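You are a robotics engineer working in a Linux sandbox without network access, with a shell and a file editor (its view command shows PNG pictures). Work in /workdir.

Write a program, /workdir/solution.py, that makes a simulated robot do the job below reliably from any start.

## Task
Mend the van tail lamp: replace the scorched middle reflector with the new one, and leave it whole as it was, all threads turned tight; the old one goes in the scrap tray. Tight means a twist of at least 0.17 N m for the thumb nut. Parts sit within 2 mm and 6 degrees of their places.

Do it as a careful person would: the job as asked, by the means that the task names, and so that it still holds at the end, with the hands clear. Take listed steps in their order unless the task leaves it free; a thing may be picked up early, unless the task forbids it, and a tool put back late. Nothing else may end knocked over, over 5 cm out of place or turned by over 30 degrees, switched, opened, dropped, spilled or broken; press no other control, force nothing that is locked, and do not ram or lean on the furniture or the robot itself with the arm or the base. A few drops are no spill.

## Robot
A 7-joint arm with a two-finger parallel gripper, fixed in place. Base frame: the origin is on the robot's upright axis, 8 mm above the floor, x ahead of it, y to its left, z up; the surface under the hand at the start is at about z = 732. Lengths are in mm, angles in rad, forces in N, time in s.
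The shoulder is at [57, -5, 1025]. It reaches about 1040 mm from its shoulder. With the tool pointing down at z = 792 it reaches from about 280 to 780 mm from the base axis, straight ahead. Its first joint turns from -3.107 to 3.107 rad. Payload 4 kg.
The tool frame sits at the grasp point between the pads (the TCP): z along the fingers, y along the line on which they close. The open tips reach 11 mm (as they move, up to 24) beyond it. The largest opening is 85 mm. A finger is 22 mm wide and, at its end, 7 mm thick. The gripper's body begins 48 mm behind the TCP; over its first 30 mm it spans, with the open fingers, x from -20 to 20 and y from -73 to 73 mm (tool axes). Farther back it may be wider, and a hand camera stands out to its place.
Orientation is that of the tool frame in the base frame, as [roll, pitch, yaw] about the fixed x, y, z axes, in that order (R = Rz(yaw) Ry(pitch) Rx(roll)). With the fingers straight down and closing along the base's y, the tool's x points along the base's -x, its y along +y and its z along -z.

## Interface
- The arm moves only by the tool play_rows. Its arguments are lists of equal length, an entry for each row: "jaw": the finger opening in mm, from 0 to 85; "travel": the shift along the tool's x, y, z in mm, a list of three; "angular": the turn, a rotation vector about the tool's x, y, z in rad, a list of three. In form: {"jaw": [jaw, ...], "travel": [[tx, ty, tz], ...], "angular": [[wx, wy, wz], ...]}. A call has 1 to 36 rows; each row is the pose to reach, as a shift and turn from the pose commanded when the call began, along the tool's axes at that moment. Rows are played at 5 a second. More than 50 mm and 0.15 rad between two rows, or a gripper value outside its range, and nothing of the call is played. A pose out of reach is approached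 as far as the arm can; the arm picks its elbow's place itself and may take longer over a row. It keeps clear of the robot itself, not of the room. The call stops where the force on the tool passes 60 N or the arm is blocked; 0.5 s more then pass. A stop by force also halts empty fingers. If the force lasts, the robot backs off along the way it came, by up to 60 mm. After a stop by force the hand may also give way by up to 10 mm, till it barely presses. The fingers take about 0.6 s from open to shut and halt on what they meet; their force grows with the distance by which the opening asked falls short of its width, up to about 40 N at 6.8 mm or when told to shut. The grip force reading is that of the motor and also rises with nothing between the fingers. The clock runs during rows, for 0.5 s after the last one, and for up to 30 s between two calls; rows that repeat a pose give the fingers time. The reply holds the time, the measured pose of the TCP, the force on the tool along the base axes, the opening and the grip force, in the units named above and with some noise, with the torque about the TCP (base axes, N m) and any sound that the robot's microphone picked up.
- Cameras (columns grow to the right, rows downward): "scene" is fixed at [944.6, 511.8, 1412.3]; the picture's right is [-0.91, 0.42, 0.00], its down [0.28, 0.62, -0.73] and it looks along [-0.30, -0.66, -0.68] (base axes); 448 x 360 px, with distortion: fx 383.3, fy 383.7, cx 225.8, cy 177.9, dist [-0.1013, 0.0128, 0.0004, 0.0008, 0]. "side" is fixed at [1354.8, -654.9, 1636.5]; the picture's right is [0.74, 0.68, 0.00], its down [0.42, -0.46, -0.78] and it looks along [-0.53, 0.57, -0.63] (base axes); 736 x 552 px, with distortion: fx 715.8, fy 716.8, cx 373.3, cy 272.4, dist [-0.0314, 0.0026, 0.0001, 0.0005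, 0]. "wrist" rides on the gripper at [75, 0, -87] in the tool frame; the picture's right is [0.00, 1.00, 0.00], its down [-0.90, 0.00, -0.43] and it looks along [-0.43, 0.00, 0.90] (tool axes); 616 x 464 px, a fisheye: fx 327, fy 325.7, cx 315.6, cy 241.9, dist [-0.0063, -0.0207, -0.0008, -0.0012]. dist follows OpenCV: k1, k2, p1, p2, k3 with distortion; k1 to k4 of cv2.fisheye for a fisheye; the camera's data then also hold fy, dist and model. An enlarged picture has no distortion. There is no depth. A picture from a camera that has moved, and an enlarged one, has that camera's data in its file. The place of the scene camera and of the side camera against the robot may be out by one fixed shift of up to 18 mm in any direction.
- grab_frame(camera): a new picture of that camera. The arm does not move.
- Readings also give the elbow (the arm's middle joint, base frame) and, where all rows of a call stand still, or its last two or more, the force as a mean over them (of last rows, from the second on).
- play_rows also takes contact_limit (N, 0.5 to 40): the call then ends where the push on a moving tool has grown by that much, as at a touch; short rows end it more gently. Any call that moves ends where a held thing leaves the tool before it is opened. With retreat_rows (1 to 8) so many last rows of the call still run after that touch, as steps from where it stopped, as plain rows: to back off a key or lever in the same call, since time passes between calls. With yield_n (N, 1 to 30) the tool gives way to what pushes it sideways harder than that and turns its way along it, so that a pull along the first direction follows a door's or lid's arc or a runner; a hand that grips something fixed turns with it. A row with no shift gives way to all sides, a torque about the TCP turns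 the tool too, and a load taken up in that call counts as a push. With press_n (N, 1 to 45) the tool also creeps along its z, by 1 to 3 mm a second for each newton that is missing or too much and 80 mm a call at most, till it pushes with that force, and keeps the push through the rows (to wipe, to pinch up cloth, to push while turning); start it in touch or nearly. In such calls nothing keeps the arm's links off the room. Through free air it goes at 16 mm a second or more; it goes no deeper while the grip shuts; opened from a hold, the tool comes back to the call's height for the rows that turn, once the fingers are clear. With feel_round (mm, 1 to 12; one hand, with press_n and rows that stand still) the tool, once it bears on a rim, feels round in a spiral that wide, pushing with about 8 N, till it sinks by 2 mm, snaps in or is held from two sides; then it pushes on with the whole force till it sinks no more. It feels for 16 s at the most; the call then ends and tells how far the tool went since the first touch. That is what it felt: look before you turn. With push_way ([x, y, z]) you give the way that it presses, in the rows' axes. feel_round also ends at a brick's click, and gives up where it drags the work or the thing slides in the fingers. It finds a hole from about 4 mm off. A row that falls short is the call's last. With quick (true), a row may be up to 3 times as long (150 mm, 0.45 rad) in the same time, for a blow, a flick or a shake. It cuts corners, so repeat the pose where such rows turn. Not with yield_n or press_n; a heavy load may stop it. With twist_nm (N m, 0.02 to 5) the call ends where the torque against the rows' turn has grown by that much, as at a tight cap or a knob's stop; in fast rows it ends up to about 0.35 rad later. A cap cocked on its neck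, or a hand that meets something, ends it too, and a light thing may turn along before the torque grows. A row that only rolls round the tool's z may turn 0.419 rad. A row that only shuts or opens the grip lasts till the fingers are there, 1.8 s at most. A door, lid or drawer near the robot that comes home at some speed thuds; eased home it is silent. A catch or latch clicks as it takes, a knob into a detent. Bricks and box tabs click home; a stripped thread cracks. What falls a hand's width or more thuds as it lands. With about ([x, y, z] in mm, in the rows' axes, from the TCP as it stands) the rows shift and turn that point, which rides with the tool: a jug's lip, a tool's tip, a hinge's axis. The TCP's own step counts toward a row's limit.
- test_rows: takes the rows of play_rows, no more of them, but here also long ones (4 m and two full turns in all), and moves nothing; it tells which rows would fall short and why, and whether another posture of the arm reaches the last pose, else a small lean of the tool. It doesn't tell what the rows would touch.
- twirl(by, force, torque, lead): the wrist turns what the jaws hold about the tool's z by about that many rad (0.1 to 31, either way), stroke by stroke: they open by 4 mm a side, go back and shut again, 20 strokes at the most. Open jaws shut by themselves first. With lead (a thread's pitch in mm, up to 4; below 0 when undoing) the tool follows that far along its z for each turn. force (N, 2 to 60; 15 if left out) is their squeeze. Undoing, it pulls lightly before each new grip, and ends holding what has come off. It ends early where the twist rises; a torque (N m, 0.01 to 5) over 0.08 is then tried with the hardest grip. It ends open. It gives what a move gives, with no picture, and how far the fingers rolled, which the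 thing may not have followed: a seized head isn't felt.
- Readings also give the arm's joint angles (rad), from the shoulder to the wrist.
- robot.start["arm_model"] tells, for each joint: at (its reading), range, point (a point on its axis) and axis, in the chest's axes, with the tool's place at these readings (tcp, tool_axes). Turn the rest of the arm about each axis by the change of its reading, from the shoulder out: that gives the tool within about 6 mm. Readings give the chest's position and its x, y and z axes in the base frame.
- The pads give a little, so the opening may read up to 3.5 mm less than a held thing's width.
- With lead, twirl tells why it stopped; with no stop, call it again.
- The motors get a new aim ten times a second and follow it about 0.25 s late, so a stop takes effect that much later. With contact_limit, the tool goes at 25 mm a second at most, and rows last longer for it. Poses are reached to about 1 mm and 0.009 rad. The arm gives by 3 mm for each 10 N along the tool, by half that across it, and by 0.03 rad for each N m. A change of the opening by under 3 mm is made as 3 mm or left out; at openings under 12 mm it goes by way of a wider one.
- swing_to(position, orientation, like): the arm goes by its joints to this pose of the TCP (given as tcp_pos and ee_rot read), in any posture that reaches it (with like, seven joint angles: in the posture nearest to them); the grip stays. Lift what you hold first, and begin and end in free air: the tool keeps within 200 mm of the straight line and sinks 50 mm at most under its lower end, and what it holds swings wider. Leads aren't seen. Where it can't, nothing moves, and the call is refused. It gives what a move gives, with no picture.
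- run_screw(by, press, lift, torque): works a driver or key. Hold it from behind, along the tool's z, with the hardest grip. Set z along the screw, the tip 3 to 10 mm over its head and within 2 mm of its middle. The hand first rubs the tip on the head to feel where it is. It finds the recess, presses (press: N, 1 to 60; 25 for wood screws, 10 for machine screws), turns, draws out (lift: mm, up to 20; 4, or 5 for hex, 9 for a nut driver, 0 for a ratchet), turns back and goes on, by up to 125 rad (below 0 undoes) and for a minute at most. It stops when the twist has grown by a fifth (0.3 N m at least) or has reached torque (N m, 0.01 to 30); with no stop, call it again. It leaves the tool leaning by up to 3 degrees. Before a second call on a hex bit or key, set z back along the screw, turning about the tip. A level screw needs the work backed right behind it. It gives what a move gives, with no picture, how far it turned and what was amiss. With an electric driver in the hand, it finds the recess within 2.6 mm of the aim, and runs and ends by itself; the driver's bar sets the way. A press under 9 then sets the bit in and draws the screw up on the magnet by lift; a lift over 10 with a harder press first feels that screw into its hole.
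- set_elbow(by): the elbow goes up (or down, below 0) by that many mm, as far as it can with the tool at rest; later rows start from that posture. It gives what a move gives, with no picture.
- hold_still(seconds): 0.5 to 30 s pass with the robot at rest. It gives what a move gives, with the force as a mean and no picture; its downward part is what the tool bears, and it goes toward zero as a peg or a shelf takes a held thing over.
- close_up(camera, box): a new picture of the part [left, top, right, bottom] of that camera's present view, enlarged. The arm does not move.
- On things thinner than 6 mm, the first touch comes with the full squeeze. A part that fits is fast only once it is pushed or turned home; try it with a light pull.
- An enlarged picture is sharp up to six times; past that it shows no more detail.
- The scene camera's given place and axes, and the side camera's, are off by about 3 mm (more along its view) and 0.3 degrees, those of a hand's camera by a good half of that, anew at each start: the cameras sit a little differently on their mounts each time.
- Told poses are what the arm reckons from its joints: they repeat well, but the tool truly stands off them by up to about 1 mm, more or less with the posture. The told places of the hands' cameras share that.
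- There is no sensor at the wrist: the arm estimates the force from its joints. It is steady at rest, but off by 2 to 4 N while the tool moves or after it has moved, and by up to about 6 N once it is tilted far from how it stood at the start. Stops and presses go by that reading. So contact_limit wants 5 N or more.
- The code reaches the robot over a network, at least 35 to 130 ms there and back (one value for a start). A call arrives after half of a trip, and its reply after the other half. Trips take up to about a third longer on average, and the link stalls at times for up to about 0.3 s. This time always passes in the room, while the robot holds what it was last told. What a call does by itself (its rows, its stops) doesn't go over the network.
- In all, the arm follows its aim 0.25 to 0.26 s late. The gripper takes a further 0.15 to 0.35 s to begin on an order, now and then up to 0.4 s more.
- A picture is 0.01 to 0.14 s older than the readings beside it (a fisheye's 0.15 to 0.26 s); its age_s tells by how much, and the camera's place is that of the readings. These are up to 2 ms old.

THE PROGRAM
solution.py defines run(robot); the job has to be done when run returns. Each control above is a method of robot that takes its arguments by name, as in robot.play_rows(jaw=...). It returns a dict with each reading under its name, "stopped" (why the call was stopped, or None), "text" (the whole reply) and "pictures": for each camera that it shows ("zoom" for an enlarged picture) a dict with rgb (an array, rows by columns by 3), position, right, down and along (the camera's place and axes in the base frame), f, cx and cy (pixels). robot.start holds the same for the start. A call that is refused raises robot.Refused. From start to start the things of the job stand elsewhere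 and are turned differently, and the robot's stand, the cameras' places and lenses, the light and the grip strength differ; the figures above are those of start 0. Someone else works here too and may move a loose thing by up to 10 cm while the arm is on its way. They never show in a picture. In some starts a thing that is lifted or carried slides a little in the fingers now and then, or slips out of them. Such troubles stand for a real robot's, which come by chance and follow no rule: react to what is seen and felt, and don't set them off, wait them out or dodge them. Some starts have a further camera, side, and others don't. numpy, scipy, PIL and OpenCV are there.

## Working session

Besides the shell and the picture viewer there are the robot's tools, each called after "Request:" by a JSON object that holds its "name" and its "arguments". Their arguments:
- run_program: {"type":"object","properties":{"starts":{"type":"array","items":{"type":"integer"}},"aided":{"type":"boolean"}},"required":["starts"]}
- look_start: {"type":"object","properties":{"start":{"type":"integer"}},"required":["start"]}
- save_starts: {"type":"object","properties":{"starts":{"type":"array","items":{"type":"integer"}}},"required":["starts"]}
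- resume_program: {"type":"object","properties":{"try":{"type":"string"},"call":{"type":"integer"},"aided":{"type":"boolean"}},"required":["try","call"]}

Start 0 reads:
time_s: 0.0
tcp_pos: [474.0, 71.2, 1064.6]
ee_rot: [-3.142, -0.002, -3.141]
force: [0.0, -0.1, 0.0]
moment: [0.01, 0.0, 0.01]
grip_width: 85.2
grasp_force: 0.2
joint angles: [-0.511, 0.443, -1.045, 1.459, 0.38, 1.459, 2.609]
elbow: [209.1, -93.0, 1407.1]
chest position: [-0.1, 0.0, 1024.7]
chest axes: [[1.0, -0.0005, 0.0], [0.0005, 1.0, 0.0], [0.0, 0.0, 1.0]]
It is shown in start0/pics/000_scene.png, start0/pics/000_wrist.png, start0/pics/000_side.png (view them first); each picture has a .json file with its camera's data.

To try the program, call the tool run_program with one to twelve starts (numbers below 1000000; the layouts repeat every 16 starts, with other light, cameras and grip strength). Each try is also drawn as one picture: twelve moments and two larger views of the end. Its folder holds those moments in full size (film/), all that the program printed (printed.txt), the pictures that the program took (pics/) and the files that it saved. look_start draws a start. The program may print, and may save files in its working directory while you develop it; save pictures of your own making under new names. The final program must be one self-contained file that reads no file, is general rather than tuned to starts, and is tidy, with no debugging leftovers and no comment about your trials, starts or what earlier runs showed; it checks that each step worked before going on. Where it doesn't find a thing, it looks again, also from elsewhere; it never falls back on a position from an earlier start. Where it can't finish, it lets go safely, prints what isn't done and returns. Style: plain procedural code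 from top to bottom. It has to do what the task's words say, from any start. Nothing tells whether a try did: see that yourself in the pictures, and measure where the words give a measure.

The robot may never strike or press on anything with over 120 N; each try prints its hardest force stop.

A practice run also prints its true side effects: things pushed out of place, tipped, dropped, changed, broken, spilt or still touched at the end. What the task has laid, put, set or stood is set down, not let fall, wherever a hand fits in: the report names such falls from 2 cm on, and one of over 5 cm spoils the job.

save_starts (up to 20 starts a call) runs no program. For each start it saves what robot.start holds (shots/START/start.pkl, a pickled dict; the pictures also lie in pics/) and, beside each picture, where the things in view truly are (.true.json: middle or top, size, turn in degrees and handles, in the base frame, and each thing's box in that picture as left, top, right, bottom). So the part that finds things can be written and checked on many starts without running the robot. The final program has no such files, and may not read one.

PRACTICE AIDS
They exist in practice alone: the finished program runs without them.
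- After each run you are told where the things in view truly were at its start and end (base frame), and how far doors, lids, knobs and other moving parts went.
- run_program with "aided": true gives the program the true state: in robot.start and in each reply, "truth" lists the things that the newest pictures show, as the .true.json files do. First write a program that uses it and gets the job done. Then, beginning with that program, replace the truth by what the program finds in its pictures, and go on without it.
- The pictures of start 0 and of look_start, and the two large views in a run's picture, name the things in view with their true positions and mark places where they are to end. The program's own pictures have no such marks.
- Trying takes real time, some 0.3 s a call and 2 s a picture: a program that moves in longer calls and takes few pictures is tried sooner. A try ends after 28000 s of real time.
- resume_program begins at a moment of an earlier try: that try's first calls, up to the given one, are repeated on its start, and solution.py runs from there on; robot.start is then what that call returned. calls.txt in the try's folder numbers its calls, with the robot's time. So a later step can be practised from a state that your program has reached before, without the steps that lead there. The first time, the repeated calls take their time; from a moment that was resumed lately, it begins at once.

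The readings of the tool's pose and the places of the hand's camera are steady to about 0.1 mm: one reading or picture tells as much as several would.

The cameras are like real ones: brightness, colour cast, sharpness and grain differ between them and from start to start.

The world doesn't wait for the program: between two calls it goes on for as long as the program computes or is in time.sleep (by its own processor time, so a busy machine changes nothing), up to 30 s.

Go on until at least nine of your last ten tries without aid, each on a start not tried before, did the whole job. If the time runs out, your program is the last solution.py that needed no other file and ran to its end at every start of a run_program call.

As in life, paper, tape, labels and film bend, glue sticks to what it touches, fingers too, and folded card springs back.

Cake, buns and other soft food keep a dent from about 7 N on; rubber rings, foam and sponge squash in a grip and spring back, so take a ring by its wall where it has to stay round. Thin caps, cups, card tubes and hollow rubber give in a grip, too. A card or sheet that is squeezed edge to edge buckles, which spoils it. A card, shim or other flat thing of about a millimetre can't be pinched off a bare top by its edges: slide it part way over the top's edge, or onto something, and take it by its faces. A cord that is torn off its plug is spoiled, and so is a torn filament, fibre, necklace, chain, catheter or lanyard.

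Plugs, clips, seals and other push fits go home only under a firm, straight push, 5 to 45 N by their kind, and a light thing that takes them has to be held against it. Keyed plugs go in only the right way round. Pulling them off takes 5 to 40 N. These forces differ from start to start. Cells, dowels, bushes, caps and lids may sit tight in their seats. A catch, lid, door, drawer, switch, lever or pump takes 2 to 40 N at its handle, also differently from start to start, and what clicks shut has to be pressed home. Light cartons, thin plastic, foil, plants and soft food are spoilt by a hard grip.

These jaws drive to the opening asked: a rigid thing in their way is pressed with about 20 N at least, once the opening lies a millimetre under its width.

```bash
cd /workdir; ls -laR . | head -50; cat start0/pics/*.json; nproc; free -g; python3 -c "import cv2, numpy, scipy; print(cv2.__version__, numpy.__version__, scipy.__version__)"
```

```text
.:
total 16
drwxr-xr-x  4 agent agent 4096 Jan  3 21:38 .
drwxr-xr-x 22 root  root  4096 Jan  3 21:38 ..
drwxr-xr-x  2 agent agent 4096 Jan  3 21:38 pics
drwxr-xr-x  3 agent agent 4096 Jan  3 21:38 start0

./pics:
total 8
drwxr-xr-x 2 agent agent 4096 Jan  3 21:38 .
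drwxr-xr-x 4 agent agent 4096 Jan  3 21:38 ..

./start0:
total 12
drwxr-xr-x 3 agent agent 4096 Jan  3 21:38 .
drwxr-xr-x 4 agent agent 4096 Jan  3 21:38 ..
drwxr-xr-x 2 agent agent 4096 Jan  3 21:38 pics

./start0/pics:
total 1340
drwxr-xr-x 2 agent agent   4096 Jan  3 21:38 .
drwxr-xr-x 3 agent agent   4096 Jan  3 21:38 ..
-rw-r--r-- 1 agent agent    274 Jan  1  1970 000_scene.json
-rw-r--r-- 1 agent agent 263225 Jan  1  1970 000_scene.png
-rw-r--r-- 1 agent agent    274 Jan  1  1970 000_side.json
-rw-r--r-- 1 agent agent 639417 Jan  1  1970 000_side.png
-rw-r--r-- 1 agent agent    270 Jan  1  1970 000_wrist.json
-rw-r--r-- 1 agent agent 439261 Jan  1  1970 000_wrist.png
{"position": [944.6, 511.8, 1412.3], "right": [-0.9092, 0.4164, 0.0], "down": [0.2847, 0.6217, -0.7296], "along": [-0.3038, -0.6634, -0.6838], "f": 383.3, "cx": 225.8, "cy": 177.9, "fy": 383.7, "dist": [-0.1013, 0.0128, 0.0004, 0.0008, 0], "model": "radial", "age_s": 0.054}{"position": [1354.8, -654.9, 1636.5], "right": [0.7373, 0.6756, 0.0], "down": [0.4243, -0.463, -0.7782], "along": [-0.5257, 0.5737, -0.6281], "f": 715.8, "cx": 373.3, "cy": 272.4, "fy": 716.8, "dist": [-0.0314, 0.0026, 0.0001, 0.0005, 0], "model": "radial", "age_s": 0.077}{"position": [399.6, 71.0, 1152.6], "right": [-0.0012, 1.0, 0.0005], "down": [0.9037, 0.0009, 0.4283], "along": [0.4283, 0.0009, -0.9037], "f": 327.0, "cx": 315.6, "cy": 241.9, "fy": 325.7, "dist": [-0.0063, -0.0207, -0.0008, -0.0012], "model": "fisheye", "age_s": 0.22}2
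               total        used        free      shared  buff/cache   available
Mem:               3           0           3           0           0           3
Swap:              0           0           0
4.12.0 2.3.5 1.16.1
```

View /workdir/start0/pics/000_scene.png

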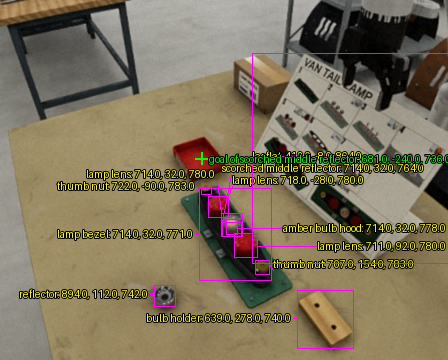

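View /workdir/start0/pics/000_wrist.png

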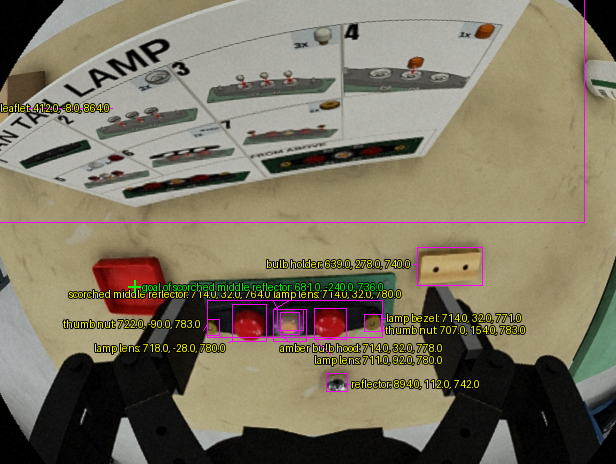

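View /workdir/start0/pics/000_side.png

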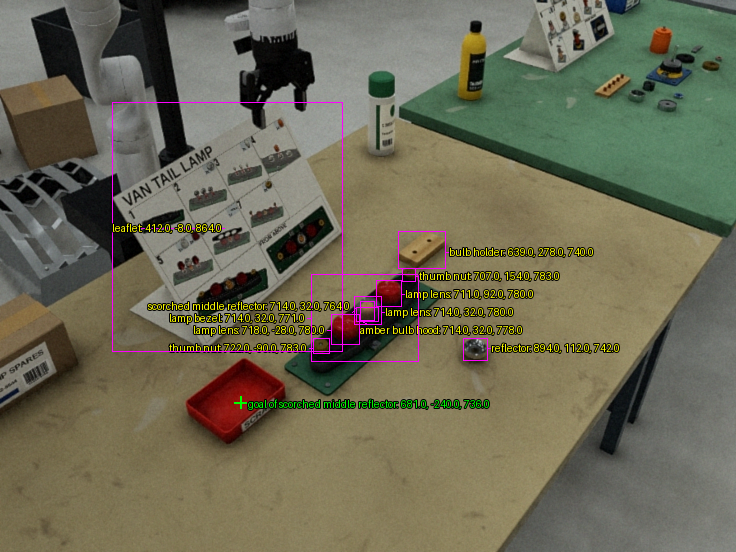

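Request:
{"name": "save_starts", "arguments": {"starts": [0,1,2,3,4,5,6,7,8,9,10,11,12,13,14,15]}}

```text
shots/0: start.pkl, pics/000_scene.true.json, pics/000_wrist.true.json, pics/000_side.true.json
shots/1: start.pkl, pics/000_scene.true.json, pics/000_wrist.true.json, pics/000_side.true.json
shots/2: start.pkl, pics/000_scene.true.json, pics/000_wrist.true.json, pics/000_side.true.json
shots/3: start.pkl, pics/000_scene.true.json, pics/000_wrist.true.json, pics/000_side.true.json
shots/4: start.pkl, pics/000_scene.true.json, pics/000_wrist.true.json, pics/000_side.true.json
shots/5: start.pkl, pics/000_scene.true.json, pics/000_wrist.true.json, pics/000_side.true.json
shots/6: start.pkl, pics/000_scene.true.json, pics/000_wrist.true.json, pics/000_side.true.json
shots/7: start.pkl, pics/000_scene.true.json, pics/000_wrist.true.json, pics/000_side.true.json
shots/8: start.pkl, pics/000_scene.true.json, pics/000_wrist.true.json, pics/000_side.true.json
shots/9: start.pkl, pics/000_scene.true.json, pics/000_wrist.true.json, pics/000_side.true.json
shots/10: start.pkl, pics/000_scene.true.json, pics/000_wrist.true.json, pics/000_side.true.json
shots/11: start.pkl, pics/000_scene.true.json, pics/000_wrist.true.json, pics/000_side.true.json
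shots/12: start.pkl, pics/000_scene.true.json, pics/000_wrist.true.json, pics/000_side.true.json
shots/13: start.pkl, pics/000_scene.true.json, pics/000_wrist.true.json, pics/000_side.true.json
shots/14: start.pkl, pics/000_scene.true.json, pics/000_wrist.true.json, pics/000_side.true.json
shots/15: start.pkl, pics/000_scene.true.json, pics/000_wrist.true.json, pics/000_side.true.json
```

```bash
cd /workdir; ls shots/0/pics; cat shots/0/pics/000_side.true.json; echo; python3 -c "
import pickle
s=pickle.load(open('shots/0/start.pkl','rb'))
for k,v in s.items():
    if k=='pictures':
        for c,p in v.items(): print(c,{a:(b if a!='rgb' else b.shape) for a,b in p.items()})
    else: print(k,v)
"
```

```text
000_scene.json
000_scene.png
000_scene.true.json
000_side.json
000_side.png
000_side.true.json
000_wrist.json
000_wrist.png
000_wrist.true.json
{"time_s": 0.0, "things": [{"name": "reflector", "centre": [894.0, 112.0, 742.0], "size": [40.0, 40.0, 20.0], "yaw": 61.0, "tilt": 0, "foot_top_z": [732.0, 752.0], "box": [463, 338, 487, 360]}, {"name": "amber bulb hood", "centre": [714.0, 32.0, 778.0], "size": [25.0, 25.0, 27.0], "yaw": 93.0, "tilt": 0, "foot_top_z": [765.0, 792.0], "box": [360, 301, 374, 320]}, {"name": "lamp lens", "centre": [718.0, -28.0, 780.0], "size": [53.0, 53.0, 33.0], "yaw": 93.0, "tilt": 0, "foot_top_z": [764.0, 797.0], "box": [331, 314, 359, 344]}, {"name": "lamp lens", "centre": [714.0, 32.0, 780.0], "size": [53.0, 53.0, 33.0], "yaw": 93.0, "tilt": 0, "foot_top_z": [764.0, 797.0], "box": [354, 296, 381, 324]}, {"name": "lamp lens", "centre": [711.0, 92.0, 780.0], "size": [53.0, 53.0, 33.0], "yaw": 93.0, "tilt": 0, "foot_top_z": [764.0, 797.0], "box": [376, 280, 401, 306]}, {"name": "lamp bezel", "centre": [714.0, 32.0, 771.0], "size": [278.0, 58.0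, 9.0], "yaw": 93.0, "tilt": 0, "foot_top_z": [767.0, 776.0], "box": [311, 274, 418, 361]}, {"name": "thumb nut", "centre": [722.0, -90.0, 783.0], "size": [24.0, 24.0, 14.0], "yaw": 93.0, "tilt": 0, "foot_top_z": [776.0, 790.0], "box": [313, 338, 329, 353]}, {"name": "thumb nut", "centre": [707.0, 154.0, 783.0], "size": [24.0, 24.0, 14.0], "yaw": 93.0, "tilt": 0, "foot_top_z": [776.0, 790.0], "box": [402, 268, 415, 281]}, {"name": "scorched middle reflector", "centre": [714.0, 32.0, 764.0], "size": [40.0, 40.0, 20.0], "yaw": 93.0, "tilt": 0, "foot_top_z": [754.0, 774.0], "box": [356, 307, 378, 321]}, {"name": "lamp scrap", "top": [681.0, -240.0, 736.0], "size": [124.0, 94.0], "yaw": 93.0}, {"name": "leaflet", "centre": [412.0, -8.0, 864.0], "size": [420.0, 193.0, 265.0], "yaw": 100.0, "tilt": 0, "foot_top_z": [732.0, 997.0], "box": [112, 102, 342, 351]}, {"name": "bulb holder", "centre": [639.0, 278.0, 740.0], "size": [100.0, 50.0, 16.0], "yaw": 93.0, "tilt": 0, "foot_top_z": [732.0, 748.0], "box": [398, 231, 445, 268]}]}
stopped None
text time_s: 0.0
tcp_pos: [474.0, 71.2, 1064.6]
ee_rot: [-3.142, -0.002, -3.141]
force: [0.0, -0.1, 0.0]
moment: [0.01, 0.0, 0.01]
grip_width: 85.2
grasp_force: 0.2
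joint angles: [-0.511, 0.443, -1.045, 1.459, 0.38, 1.459, 2.609]
elbow: [209.1, -93.0, 1407.1]
chest position: [-0.1, 0.0, 1024.7]
chest axes: [[1.0, -0.0005, 0.0], [0.0005, 1.0, 0.0], [0.0, 0.0, 1.0]]
time_s 0.0
tcp_pos [474.0, 71.2, 1064.6]
ee_rot [-3.142, -0.002, -3.141]
force [0.0, -0.1, 0.0]
moment [0.01, 0.0, 0.01]
grip_width 85.2
grasp_force 0.2
joint angles [-0.511, 0.443, -1.045, 1.459, 0.38, 1.459, 2.609]
elbow [209.1, -93.0, 1407.1]
chest position [-0.1, 0.0, 1024.7]
chest axes [[1.0, -0.0005, 0.0], [0.0005, 1.0, 0.0], [0.0, 0.0, 1.0]]
scene {'position': array([ 944.6,  511.8, 1412.3]), 'right': array([-0.9092,  0.4164,  0.    ]), 'down': array([ 0.2847,  0.6217, -0.7296]), 'along': array([-0.3038, -0.6634, -0.6838]), 'f': 383.3, 'cx': 225.8, 'cy': 177.9, 'fy': 383.7, 'dist': array([-0.1013,  0.0128,  0.0004,  0.0008,  0.    ]), 'model': 'radial', 'age_s': 0.054, 'rgb': (360, 448, 3)}
wrist {'position': array([ 399.6,   71. , 1152.6]), 'right': array([-1.2e-03,  1.0e+00,  5.0e-04]), 'down': array([9.037e-01, 9.000e-04, 4.283e-01]), 'along': array([ 4.283e-01,  9.000e-04, -9.037e-01]), 'f': 327.0, 'cx': 315.6, 'cy': 241.9, 'fy': 325.7, 'dist': array([-0.0063, -0.0207, -0.0008, -0.0012]), 'model': 'fisheye', 'age_s': 0.22, 'rgb': (464, 616, 3)}
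side {'position': array([1354.8, -654.9, 1636.5]), 'right': array([0.7373, 0.6756, 0.    ]), 'down': array([ 0.4243, -0.463 , -0.7782]), 'along': array([-0.5257,  0.5737, -0.6281]), 'f': 715.8, 'cx': 373.3, 'cy': 272.4, 'fy': 716.8, 'dist': array([-0.0314,  0.0026,  0.0001,  0.0005,  0.    ]), 'model': 'radial', 'age_s': 0.077, 'rgb': (552, 736, 3)}
arm_model {'at': [-0.51138, 0.44314, -1.04545, 1.45875, 0.38101, 1.45962, 2.60857], 'range': [[-3.05433, 3.05433], [-2.19911, 2.19911], [-3.05433, 3.05433], [0.03491, 2.53073], [-3.05433, 3.05433], [-2.04204, 2.04204], [-3.05433, 3.05433]], 'point': [[60.0, 0.0, -128.4], [57.4, -4.7, 0.0], [132.9, -54.4, 190.1], [208.8, -93.3, 382.5], [384.3, 17.4, 361.3], [474.8, 71.1, 349.4], [474.3, 71.3, 181.9]], 'axis': [[0.0, 0.0, 1.0], [0.4894, 0.8721, 0.0], [-0.374, 0.2099, -0.9034], [-0.4362, 0.8198, 0.371], [-0.8551, -0.506, 0.1127], [-0.5091, 0.8607, 0.0016], [0.0023, -0.0005, 1.0]], 'slides': [False, False, False, False, False, False, False], 'tcp': [474.0, 71.4, 39.9], 'tool_axes': [[-1.0, -0.0011, 0.0023], [-0.0011, 1.0, 0.0005], [-0.0023, 0.0005, -1.0]]}
```

```bash
cd /workdir; python3 -c "
from PIL import Image
ims=[Image.open(f'shots/{i}/pics/000_scene.png') for i in range(16)]
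print([i.size for i in ims])
W=448;H=360
m=Image.new('RGB',(W*4,H*4))
for i,im in enumerate(ims): m.paste(im,((i%4)*W,(i//4)*H))
m.save('pics/scenes.png')
ims=[Image.open(f'shots/{i}/pics/000_wrist.png') for i in range(16)]
print([i.size for i in ims])
W=462;H=348
m=Image.new('RGB',(W*4,H*4))
for i,im in enumerate(ims): m.paste(im.resize((W,H)),((i%4)*W,(i//4)*H))
m.save('pics/wrists.png')
"
```

```text
[(448, 360), (448, 360), (448, 360), (448, 360), (448, 360), (448, 360), (448, 360), (448, 360), (448, 360), (448, 360), (448, 360), (448, 360), (448, 360), (448, 360), (448, 360), (448, 360)]
[(616, 464), (616, 464), (616, 464), (616, 464), (616, 464), (616, 464), (616, 464), (616, 464), (616, 464), (616, 464), (616, 464), (616, 464), (616, 464), (616, 464), (616, 464), (616, 464)]
```

View /workdir/pics/scenes.png

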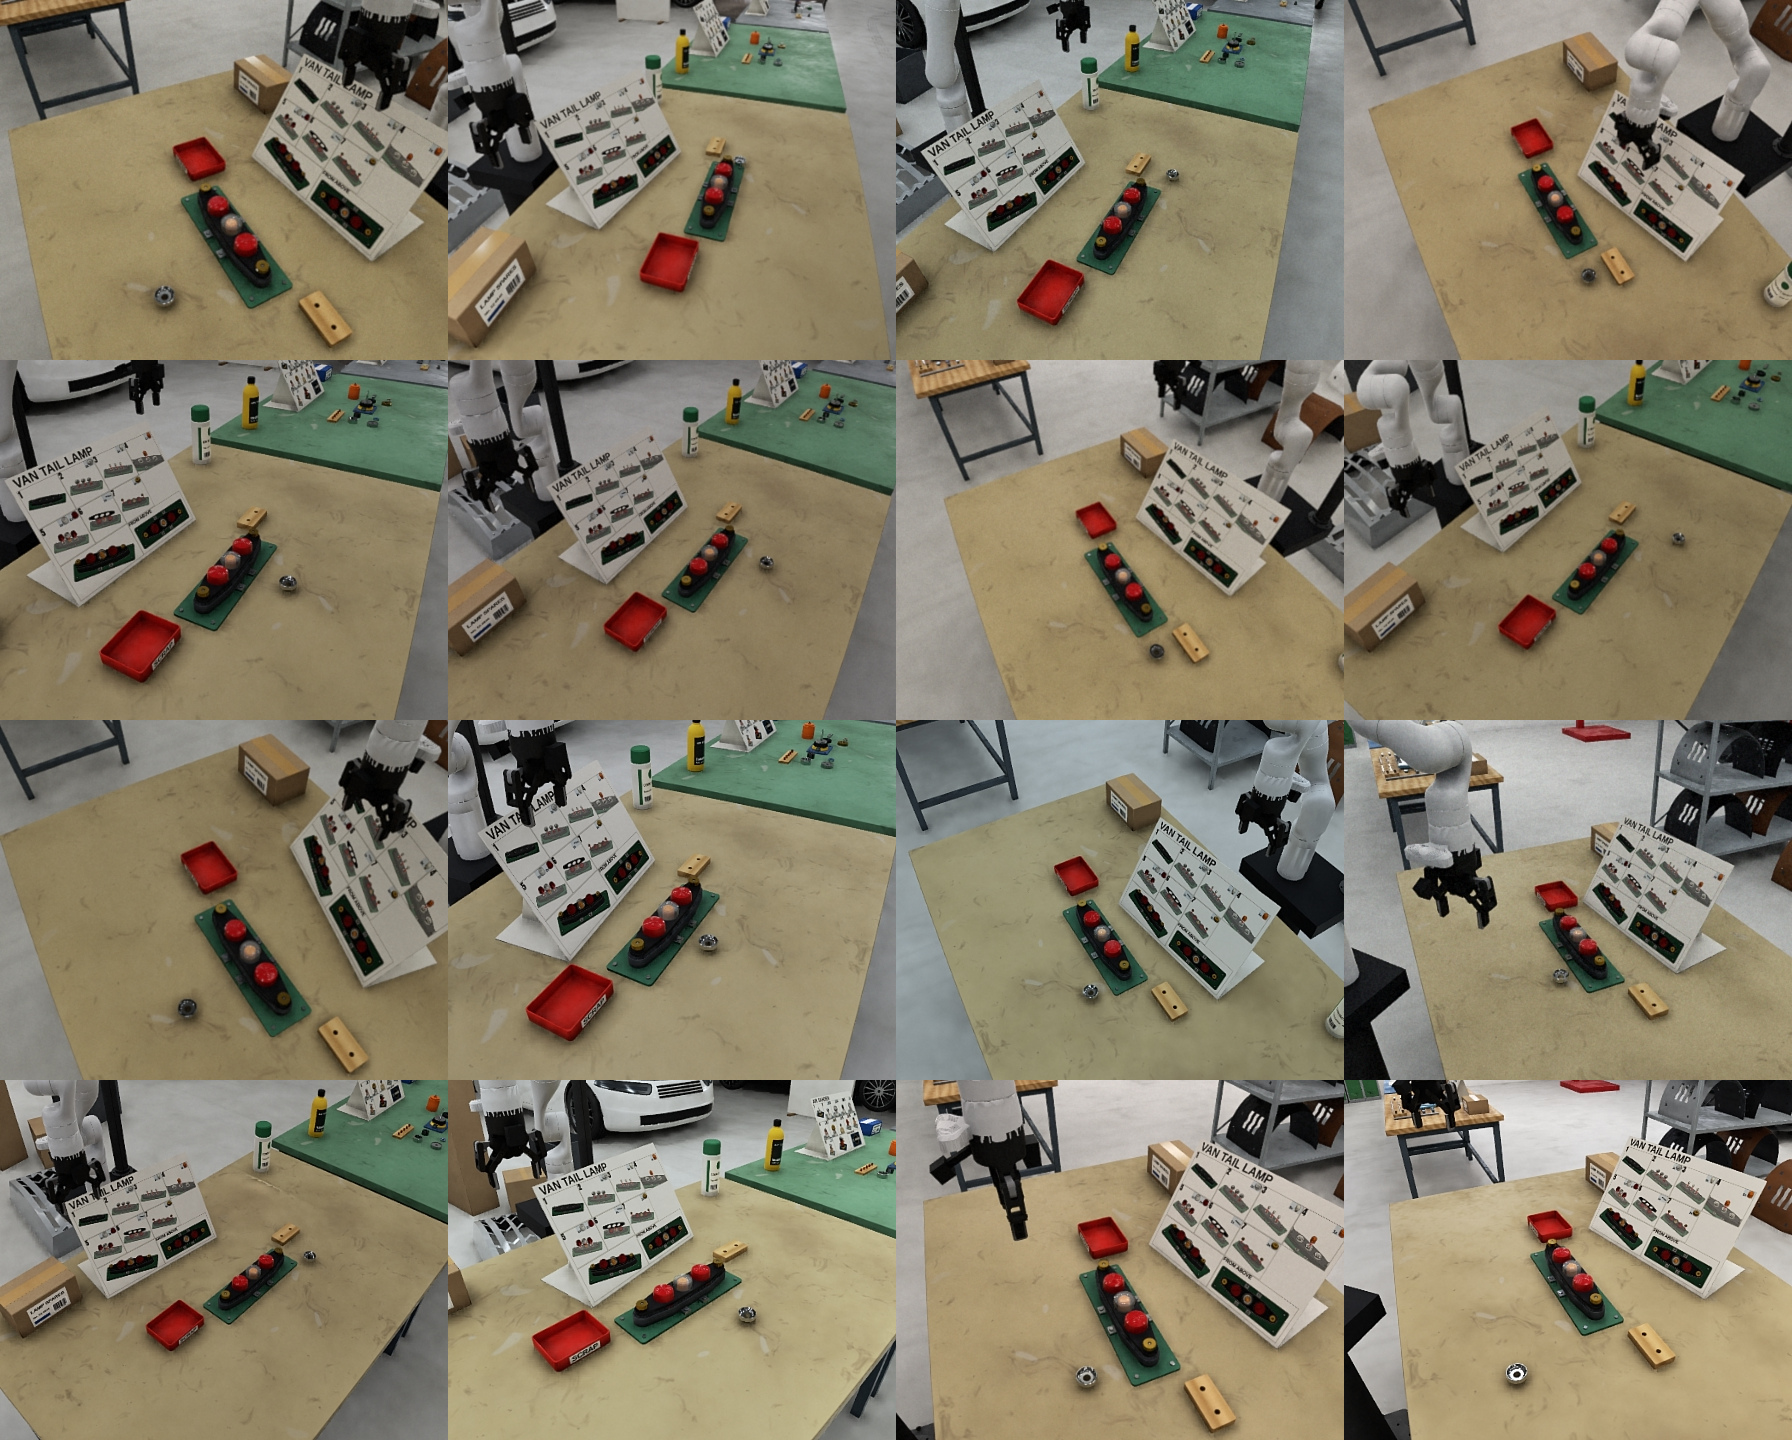

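View /workdir/pics/wrists.png

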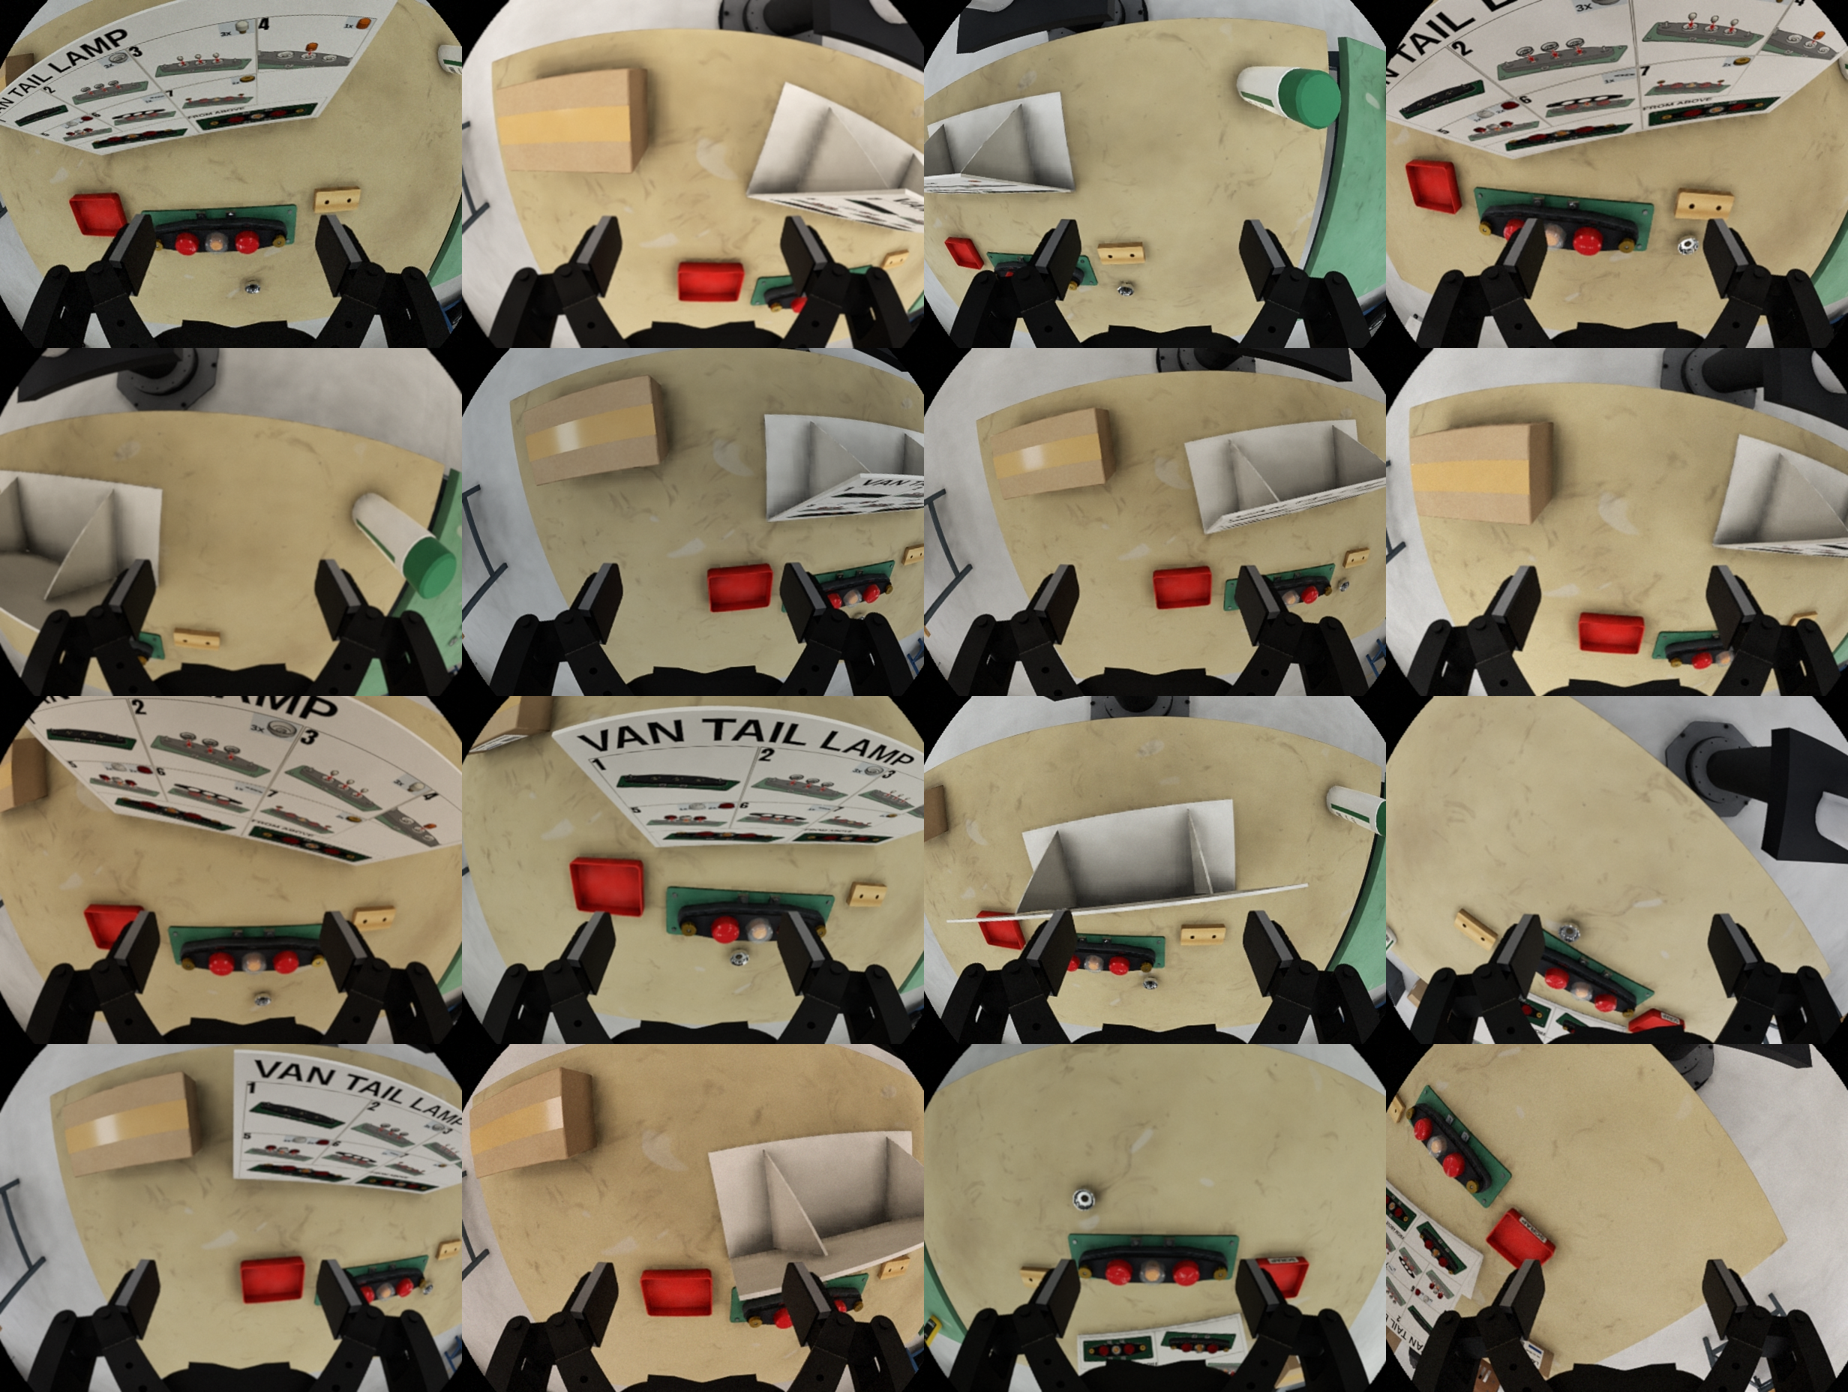

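```bash
cd /workdir; cat > tab.py <<'E'
import json,pickle,glob,sys,numpy as np
def truth(i):
    T={}
    for f in glob.glob(f'shots/{i}/pics/*.true.json'):
        for t in json.load(open(f))['things']:
            c=t.get('centre',t.get('top'))
            T[(t['name'],tuple(c))]=t
    return list(T.values())
if __name__=='__main__':
  for i in map(int,sys.argv[1:]):
    s=pickle.load(open(f'shots/{i}/start.pkl','rb'))
    T=truth(i)
    b=[t for t in T if t['name']=='lamp bezel'][0]
    c=np.array(b['centre']);a=np.radians(b['yaw'])
    R=np.array([[np.cos(a),np.sin(a)],[-np.sin(a),np.cos(a)]])
    o=f"{i} tcp{np.round(s['tcp_pos']).astype(int)} ch{s['chest position'][2]} lamp{c.astype(int)} {b['yaw']:.0f}"
    for n in ['reflector','lamp scrap','bulb holder','leaflet']:
        for t in T:
            if t['name']==n:
                p=np.array(t.get('centre',t.get('top')))
                o+=f" | {n[-6:]} {np.round(R@(p-c)[:2]).astype(int)} {t['yaw']-b['yaw']:.0f} r{np.hypot(*p[:2]):.0f}"
    print(o, list(s['pictures']))
E
python3 tab.py $(seq 0 15)
```

```text
0 tcp[ 474   71 1065] ch1024.7 lamp[714  32 771] 93 | lector [  70 -184] -32 r901 |  scrap [-270   47] 0 r722 | holder [250  62] 0 r697 | eaflet [-24 304] 7 r412 ['scene', 'wrist', 'side']
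1 tcp[ 325 -326  999] ch1024.7 lamp[706 -36 774] 88 | lector [180 -33] 90 r759 |  scrap [-270   51] 0 r714 | eaflet [  3 303] -12 r404 ['scene', 'wrist', 'side']
2 tcp[ 348  301 1055] ch1024.8 lamp[724 -27 773] 96 | lector [238 -59] 73 r788 |  scrap [-269   50] 0 r763 | holder [251  60] 0 r674 ['scene', 'wrist', 'side']
3 tcp[ 541   51 1002] ch1024.8 lamp[708 -65 778] 85 | lector [239 -26] -257 r774 |  scrap [-269   51] 0 r714 | holder [250  58] 0 r698 | eaflet [102 265] 16 r457 ['scene', 'wrist', 'side']
4 tcp[ 346  303 1006] ch1024.8 lamp[742 -39 784] 84 | lector [  30 -131] 1 r875 |  scrap [-269   47] 0 r732 | holder [250  61] 0 r739 | eaflet [-27 314] -5 r428 ['scene', 'wrist', 'side']
5 tcp[ 455 -298 1065] ch1024.7 lamp[730  60 787] 95 | lector [  91 -138] -230 r875 |  scrap [-271   50] 0 r736 | eaflet [ -9 291] 0 r442 ['scene', 'wrist', 'side']
6 tcp[ 402 -223 1104] ch1024.7 lamp[711 104 776] 95 | lector [226 -31] -206 r795 |  scrap [-270   48] 0 r707 | eaflet [-27 310] 10 r408 ['scene', 'wrist', 'side']
7 tcp[ 300 -393 1018] ch1024.8 lamp[ 708 -155  788] 85 | lector [ 240 -151] -168 r882 |  scrap [-270   52] 0 r759 | eaflet [104 363] -2 r356 ['scene', 'wrist', 'side']
8 tcp[ 458  -42 1033] ch1024.8 lamp[714 -11 788] 91 | lector [  28 -169] -23 r882 |  scrap [-270   51] 0 r725 | holder [250  59] 0 r693 | eaflet [  1 320] -14 r394 ['scene', 'wrist', 'side']
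9 tcp[ 511 -185 1025] ch1025.0 lamp[698 -79 770] 86 | lector [ -14 -100] -14 r803 |  scrap [-270   50] 0 r717 | eaflet [ 15 243] 6 r459 ['scene', 'wrist', 'side']
10 tcp[ 408   94 1099] ch1024.7 lamp[747 -59 782] 90 | lector [ 127 -106] 32 r856 |  scrap [-270   52] 0 r769 | eaflet [ 90 236] 8 r512 ['scene', 'wrist', 'side']
11 tcp[  97 -414 1025] ch1024.9 lamp[ 429 -499  788] -129 | lector [ 93 -92] 123 r594 |  scrap [-270   52] 0 r716 ['scene', 'wrist', 'side']
12 tcp[ 477 -245 1071] ch1025.0 lamp[751 101 781] 95 | lector [205 -67] 20 r858 |  scrap [-270   51] 0 r744 | eaflet [-110  344] -7 r420 ['scene', 'wrist', 'side']
13 tcp[ 460 -290 1033] ch1024.8 lamp[741 -57 788] 92 | lector [  55 -148] -195 r887 |  scrap [-270   49] 0 r774 | eaflet [ 16 251] 10 r493 ['scene', 'wrist', 'side']
14 tcp[ 487 -124 1058] ch1025.0 lamp[ 671 -136  788] -91 | lector [ 119 -125] 82 r600 |  scrap [-270   48] 0 r736 ['scene', 'wrist', 'side']
15 tcp[ 416 -196 1083] ch1024.8 lamp[ 353 -561  772] -138 | lector [ 208 -208] 277 r549 |  scrap [-271   47] 0 r718 ['scene', 'wrist', 'side']
```

```bash
cd /workdir; mkdir -p dev; cat > dev/lib0.py <<'E'
import numpy as np, cv2, pickle, json
from scipy.spatial.transform import Rotation as Rot
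S={}
def rot(r): return Rot.from_euler('xyz',r['ee_rot']).as_matrix()
def down(yaw,tilt=0.0):
    # yaw: heading of the way the camera looks (tool -x)
    return Rot.from_euler('z',yaw).as_matrix()@Rot.from_euler('y',-tilt).as_matrix()@np.diag([-1.,1,-1])
def init(robot):
    S['robot']=robot; r=robot.start; S['r']=r
    S['p']=np.array(r['tcp_pos'],float); S['R']=rot(r); S['jaw']=min(85,r['grip_width'])
def short(r): return ' '.join(f"{k}={r.get(k)}" for k in ['time_s','tcp_pos','ee_rot','force','moment','grip_width','grasp_force','stopped'])
def move(p=None,R=None,jaw=None,step=30,astep=0.12,hold=0,**kw):
    p0,R0=S['p'],S['R']
    p=p0 if p is None else np.array(p,float); R=R0 if R is None else R
    if jaw is not None: S['jaw']=jaw
    t=R0.T@(p-p0); w=Rot.from_matrix(R0.T@R).as_rotvec()
    n=int(max(1,np.ceil(np.linalg.norm(t)/step),np.ceil(np.linalg.norm(w)/astep)))
    if n+hold>36:
        move((p+p0)/2,R0@Rot.from_rotvec(w/2).as_matrix(),None,step,astep,0,**kw)
        if S['r']['stopped']: return S['r']
        return move(p,R,None,step,astep,hold,**kw)
    f=[min(1,(i+1)/n) for i in range(n+hold)]
    r=S['robot'].play_rows(jaw=[S['jaw']]*len(f),travel=[(t*a).tolist() for a in f],angular=[(w*a).tolist() for a in f],**kw)
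    S['r']=r
    if r['stopped'] or 'press_n' in kw or 'yield_n' in kw: S['p']=np.array(r['tcp_pos'],float); S['R']=rot(r)
    else: S['p']=p;S['R']=R
    print('move',np.round(p,1),short(r))
    return r
def sync(r):
    S['r']=r;S['p']=np.array(r['tcp_pos'],float); S['R']=rot(r)
def things(r,name): 
    T=r['truth']; T=T['things'] if isinstance(T,dict) else T
    return [t for t in T if t['name']==name]
E
cat > dev/e1.py <<'E'
def run(robot):
    init(robot)
    print(robot.start['truth'])
    print([a for a in dir(robot)  if not a.startswith('_')])
    r=move([760,-136,900],down(0,0.6))
    print(r['text'], list(r['pictures']))
    r=robot.grab_frame(camera='wrist'); print(r['text'], r.keys())
    for box in ([100,60,320,225],[300,60,520,225],[100,180,320,345],[300,180,520,345]):
        r=robot.close_up(camera='wrist',box=box)
    print(r['text'],{k:(v if k!='rgb' else v.shape) for k,v in r['pictures']['zoom'].items()})
    move([671,-136,880],down(0))
    robot.grab_frame(camera='wrist')
    robot.close_up(camera='wrist',box=[60,100,320,295])
    robot.close_up(camera='wrist',box=[220,110,420,260])
    move([590,-136,880],down(0,0.6))
    move([590,-136,810],down(0,0.6))
    robot.grab_frame(camera='wrist')
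    robot.close_up(camera='wrist',box=[20,130,300,340])
    robot.close_up(camera='wrist',box=[200,150,440,330])
E
cat dev/lib0.py dev/e1.py > solution.py
```

```text
(no output)
```

Request:
{"name": "run_program", "arguments": {"starts": [14], "aided": true}}

```text
start 14: the program ran to its end; ended at 9 s after 15 calls; force stops 0; side effects: none; picture: runs/002_start14/film.png
truly, at the start (base frame, mm): reflector middle [544.0, -253.0, 759.0], turned -9.0 degrees; amber bulb hood middle [671.0, -136.0, 795.0], turned -91.0 degrees; lamp lens middle [672.0, -76.0, 797.0], turned -91.0 degrees; lamp lens middle [671.0, -136.0, 797.0], turned -91.0 degrees; lamp lens middle [670.0, -196.0, 797.0], turned -91.0 degrees; lamp bezel middle [671.0, -136.0, 788.0], turned -91.0 degrees; thumb nut middle [672.0, -14.0, 800.0], turned -91.0 degrees; thumb nut middle [670.0, -258.0, 800.0], turned -91.0 degrees; scorched middle reflector middle [671.0, -136.0, 781.0], turned -91.0 degrees; lamp scrap top [724.0, 133.0, 752.0], turned -91.0 degrees
truly, at the end (base frame, mm): reflector middle [544.0, -253.0, 759.0], turned -9.0 degrees; amber bulb hood middle [671.0, -136.0, 795.0], turned -91.0 degrees; lamp lens middle [672.0, -76.0, 797.0], turned -91.0 degrees; lamp lens middle [671.0, -136.0, 797.0], turned -91.0 degrees; lamp lens middle [670.0, -196.0, 797.0], turned -91.0 degrees; lamp bezel middle [671.0, -136.0, 788.0], turned -91.0 degrees; thumb nut middle [672.0, -14.0, 800.0], turned -91.0 degrees; thumb nut middle [670.0, -258.0, 800.0], turned -91.0 degrees; scorched middle reflector middle [671.0, -136.0, 781.0], turned -91.0 degrees; lamp scrap top [724.0, 133.0, 752.0], turned -91.0 degrees; bulb holder middle [728.0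, -387.0, 756.0], turned -91.0 degrees; scrap tray middle [724.0, 133.0, 763.0], turned -91.0 degrees; leaflet middle [970.0, -116.0, 881.0], turned -78.0 degrees
, 'centre': [671.0, -136.0, 797.0], 'size': [53.0, 53.0, 33.0], 'yaw': -91.0, 'tilt': 0, 'foot_top_z': [780.0, 813.0]}, {'name': 'lamp lens', 'centre': [670.0, -196.0, 797.0], 'size': [53.0, 53.0, 33.0], 'yaw': -91.0, 'tilt': 0, 'foot_top_z': [780.0, 813.0]}, {'name': 'lamp bezel', 'centre': [671.0, -136.0, 788.0], 'size': [278.0, 58.0, 9.0], 'yaw': -91.0, 'tilt': 0, 'foot_top_z': [784.0, 793.0]}, {'name': 'thumb nut', 'centre': [672.0, -14.0, 800.0], 'size': [24.0, 24.0, 14.0], 'yaw': -91.0, 'tilt': 0, 'foot_top_z': [793.0, 807.0]}, {'name': 'thumb nut', 'centre': [670.0, -258.0, 800.0], 'size': [24.0, 24.0, 14.0], 'yaw': -91.0, 'tilt': 0, 'foot_top_z': [793.0, 807.0]}, {'name': 'scorched middle reflector', 'centre': [671.0, -136.0, 781.0], 'size': [40.0, 40.0, 20.0], 'yaw': -91.0, 'tilt': 0, 'foot_top_z': [771.0, 791.0]}, {'name': 'lamp scrap', 'top': [724.0, 133.0, 752.0], 'size': [124.0, 94.0], 'yaw': -91.0}]
['Refused', 'start']
move [ 760. -136.  900.] time_s=2.8 tcp_pos=[760.0, -136.9, 899.6] ee_rot=[-3.142, 0.6, -3.141] force=[-1.3, 0.2, 0.8] moment=[0.03, -0.02, -0.29] grip_width=85.1 grasp_force=0.1 stopped=None
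time_s: 2.8
tcp_pos: [760.0, -136.9, 899.6]
ee_rot: [-3.142, 0.6, -3.141]
force: [-1.3, 0.2, 0.8]
moment: [0.03, -0.02, -0.29]
grip_width: 85.1
grasp_force: 0.1
joint angles: [-0.07, 0.754, 0.328, 1.445, -0.822, 0.501, -2.253]
elbow: [349.0, -25.9, 1329.9]
joints allow a turn about the tool's z of: [1.047, -6.283]
chest position: [-0.0, -0.1, 1025.0]
chest axes: [[1.0, 0.0, 0.0], [0.0, 1.0, 0.0], [0.0, 0.0, 1.0]] []
taken dict_keys(['stopped', 'text', 'taken', 'truth', 'pictures'])
2.32 times; it has an f, cx and cy of its own {'position': array([ 648.4, -136.5,  929.7]), 'right': array([-0.0021,  1.    ,  0.    ]), 'down': array([0.5019, 0.001 , 0.8649]), 'along': array([ 0.8649,  0.0018, -0.5019]), 'f': 759.2, 'cx': 37.5, 'cy': 246.7, 'age_s': 0.175, 'rgb': (616, 616, 3)}
move [ 671. -136.  880.] time_s=4.8 tcp_pos=[671.2, -136.9, 880.5] ee_rot=[-3.136, 0.004, -3.141] force=[0.9, 1.0, 0.7] moment=[-0.01, 0.18, -0.01] grip_width=85.1 grasp_force=0.0 stopped=None
move [ 590. -136.  880.] time_s=7.4 tcp_pos=[589.6, -136.4, 880.3] ee_rot=[3.14, 0.595, 3.136] force=[-0.4, -0.8, 0.7] moment=[0.25, 0.06, -0.27] grip_width=85.1 grasp_force=0.1 stopped=None
move [ 590. -136.  810.] time_s=8.7 tcp_pos=[590.2, -136.3, 809.9] ee_rot=[-3.14, 0.6, -3.136] force=[-0.7, -1.1, 2.1] moment=[0.19, 0.09, -0.08] grip_width=85.1 grasp_force=0.1 stopped=None
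```

```bash
cd /workdir; ls runs/002_start14 runs/002_start14/pics; cat runs/002_start14/calls.txt | cut -c1-200; cat > mont.py <<'E'
import sys
from PIL import Image, ImageDraw
# mont.py out cols width files...
out,cols,W=sys.argv[1],int(sys.argv[2]),int(sys.argv[3]); fs=sys.argv[4:]
ims=[Image.open(f).convert('RGB') for f in fs]
ims=[i.resize((W,int(i.size[1]*W/i.size[0])),Image.LANCZOS) for i in ims]
H=max(i.size[1] for i in ims); rows=(len(ims)+cols-1)//cols
m=Image.new('RGB',(W*cols,H*rows))
for k,i in enumerate(ims):
    ImageDraw.Draw(i).text((3,3),'/'.join(x for x in fs[k].split('/')[-3:] if x!='pics')[:-4],fill=(0,255,255))
    m.paste(i,((k%cols)*W,(k//cols)*H))
m.save(out)
E
P=runs/002_start14/pics; ls $P/*zoom.png | head -4 | xargs python3 mont.py pics/m.png 2 700
```

```text
runs/002_start14:
calls.txt
film
film.png
pics
printed.txt
solution.py

runs/002_start14/pics:
000_scene.json
000_scene.png
000_side.json
000_side.png
000_wrist.json
000_wrist.png
002_wrist.json
002_wrist.png
003_zoom.json
003_zoom.png
004_zoom.json
004_zoom.png
005_zoom.json
005_zoom.png
006_zoom.json
006_zoom.png
008_wrist.json
008_wrist.png
009_zoom.json
009_zoom.png
011_zoom.json
011_zoom.png
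014_wrist.json
014_wrist.png
015_zoom.json
015_zoom.png
016_zoom.json
016_zoom.png
1 2.8 s play_rows
2 2.9 s grab_frame
3 3.0 s close_up
4 3.1 s close_up
5 3.2 s close_up
6 3.3 s close_up
7 4.8 s play_rows
8 4.9 s grab_frame
9 5.0 s close_up
10 5.1 s close_up
11 7.4 s play_rows
12 8.7 s play_rows
13 8.8 s grab_frame
14 8.8 s close_up
15 8.9 s close_up
```

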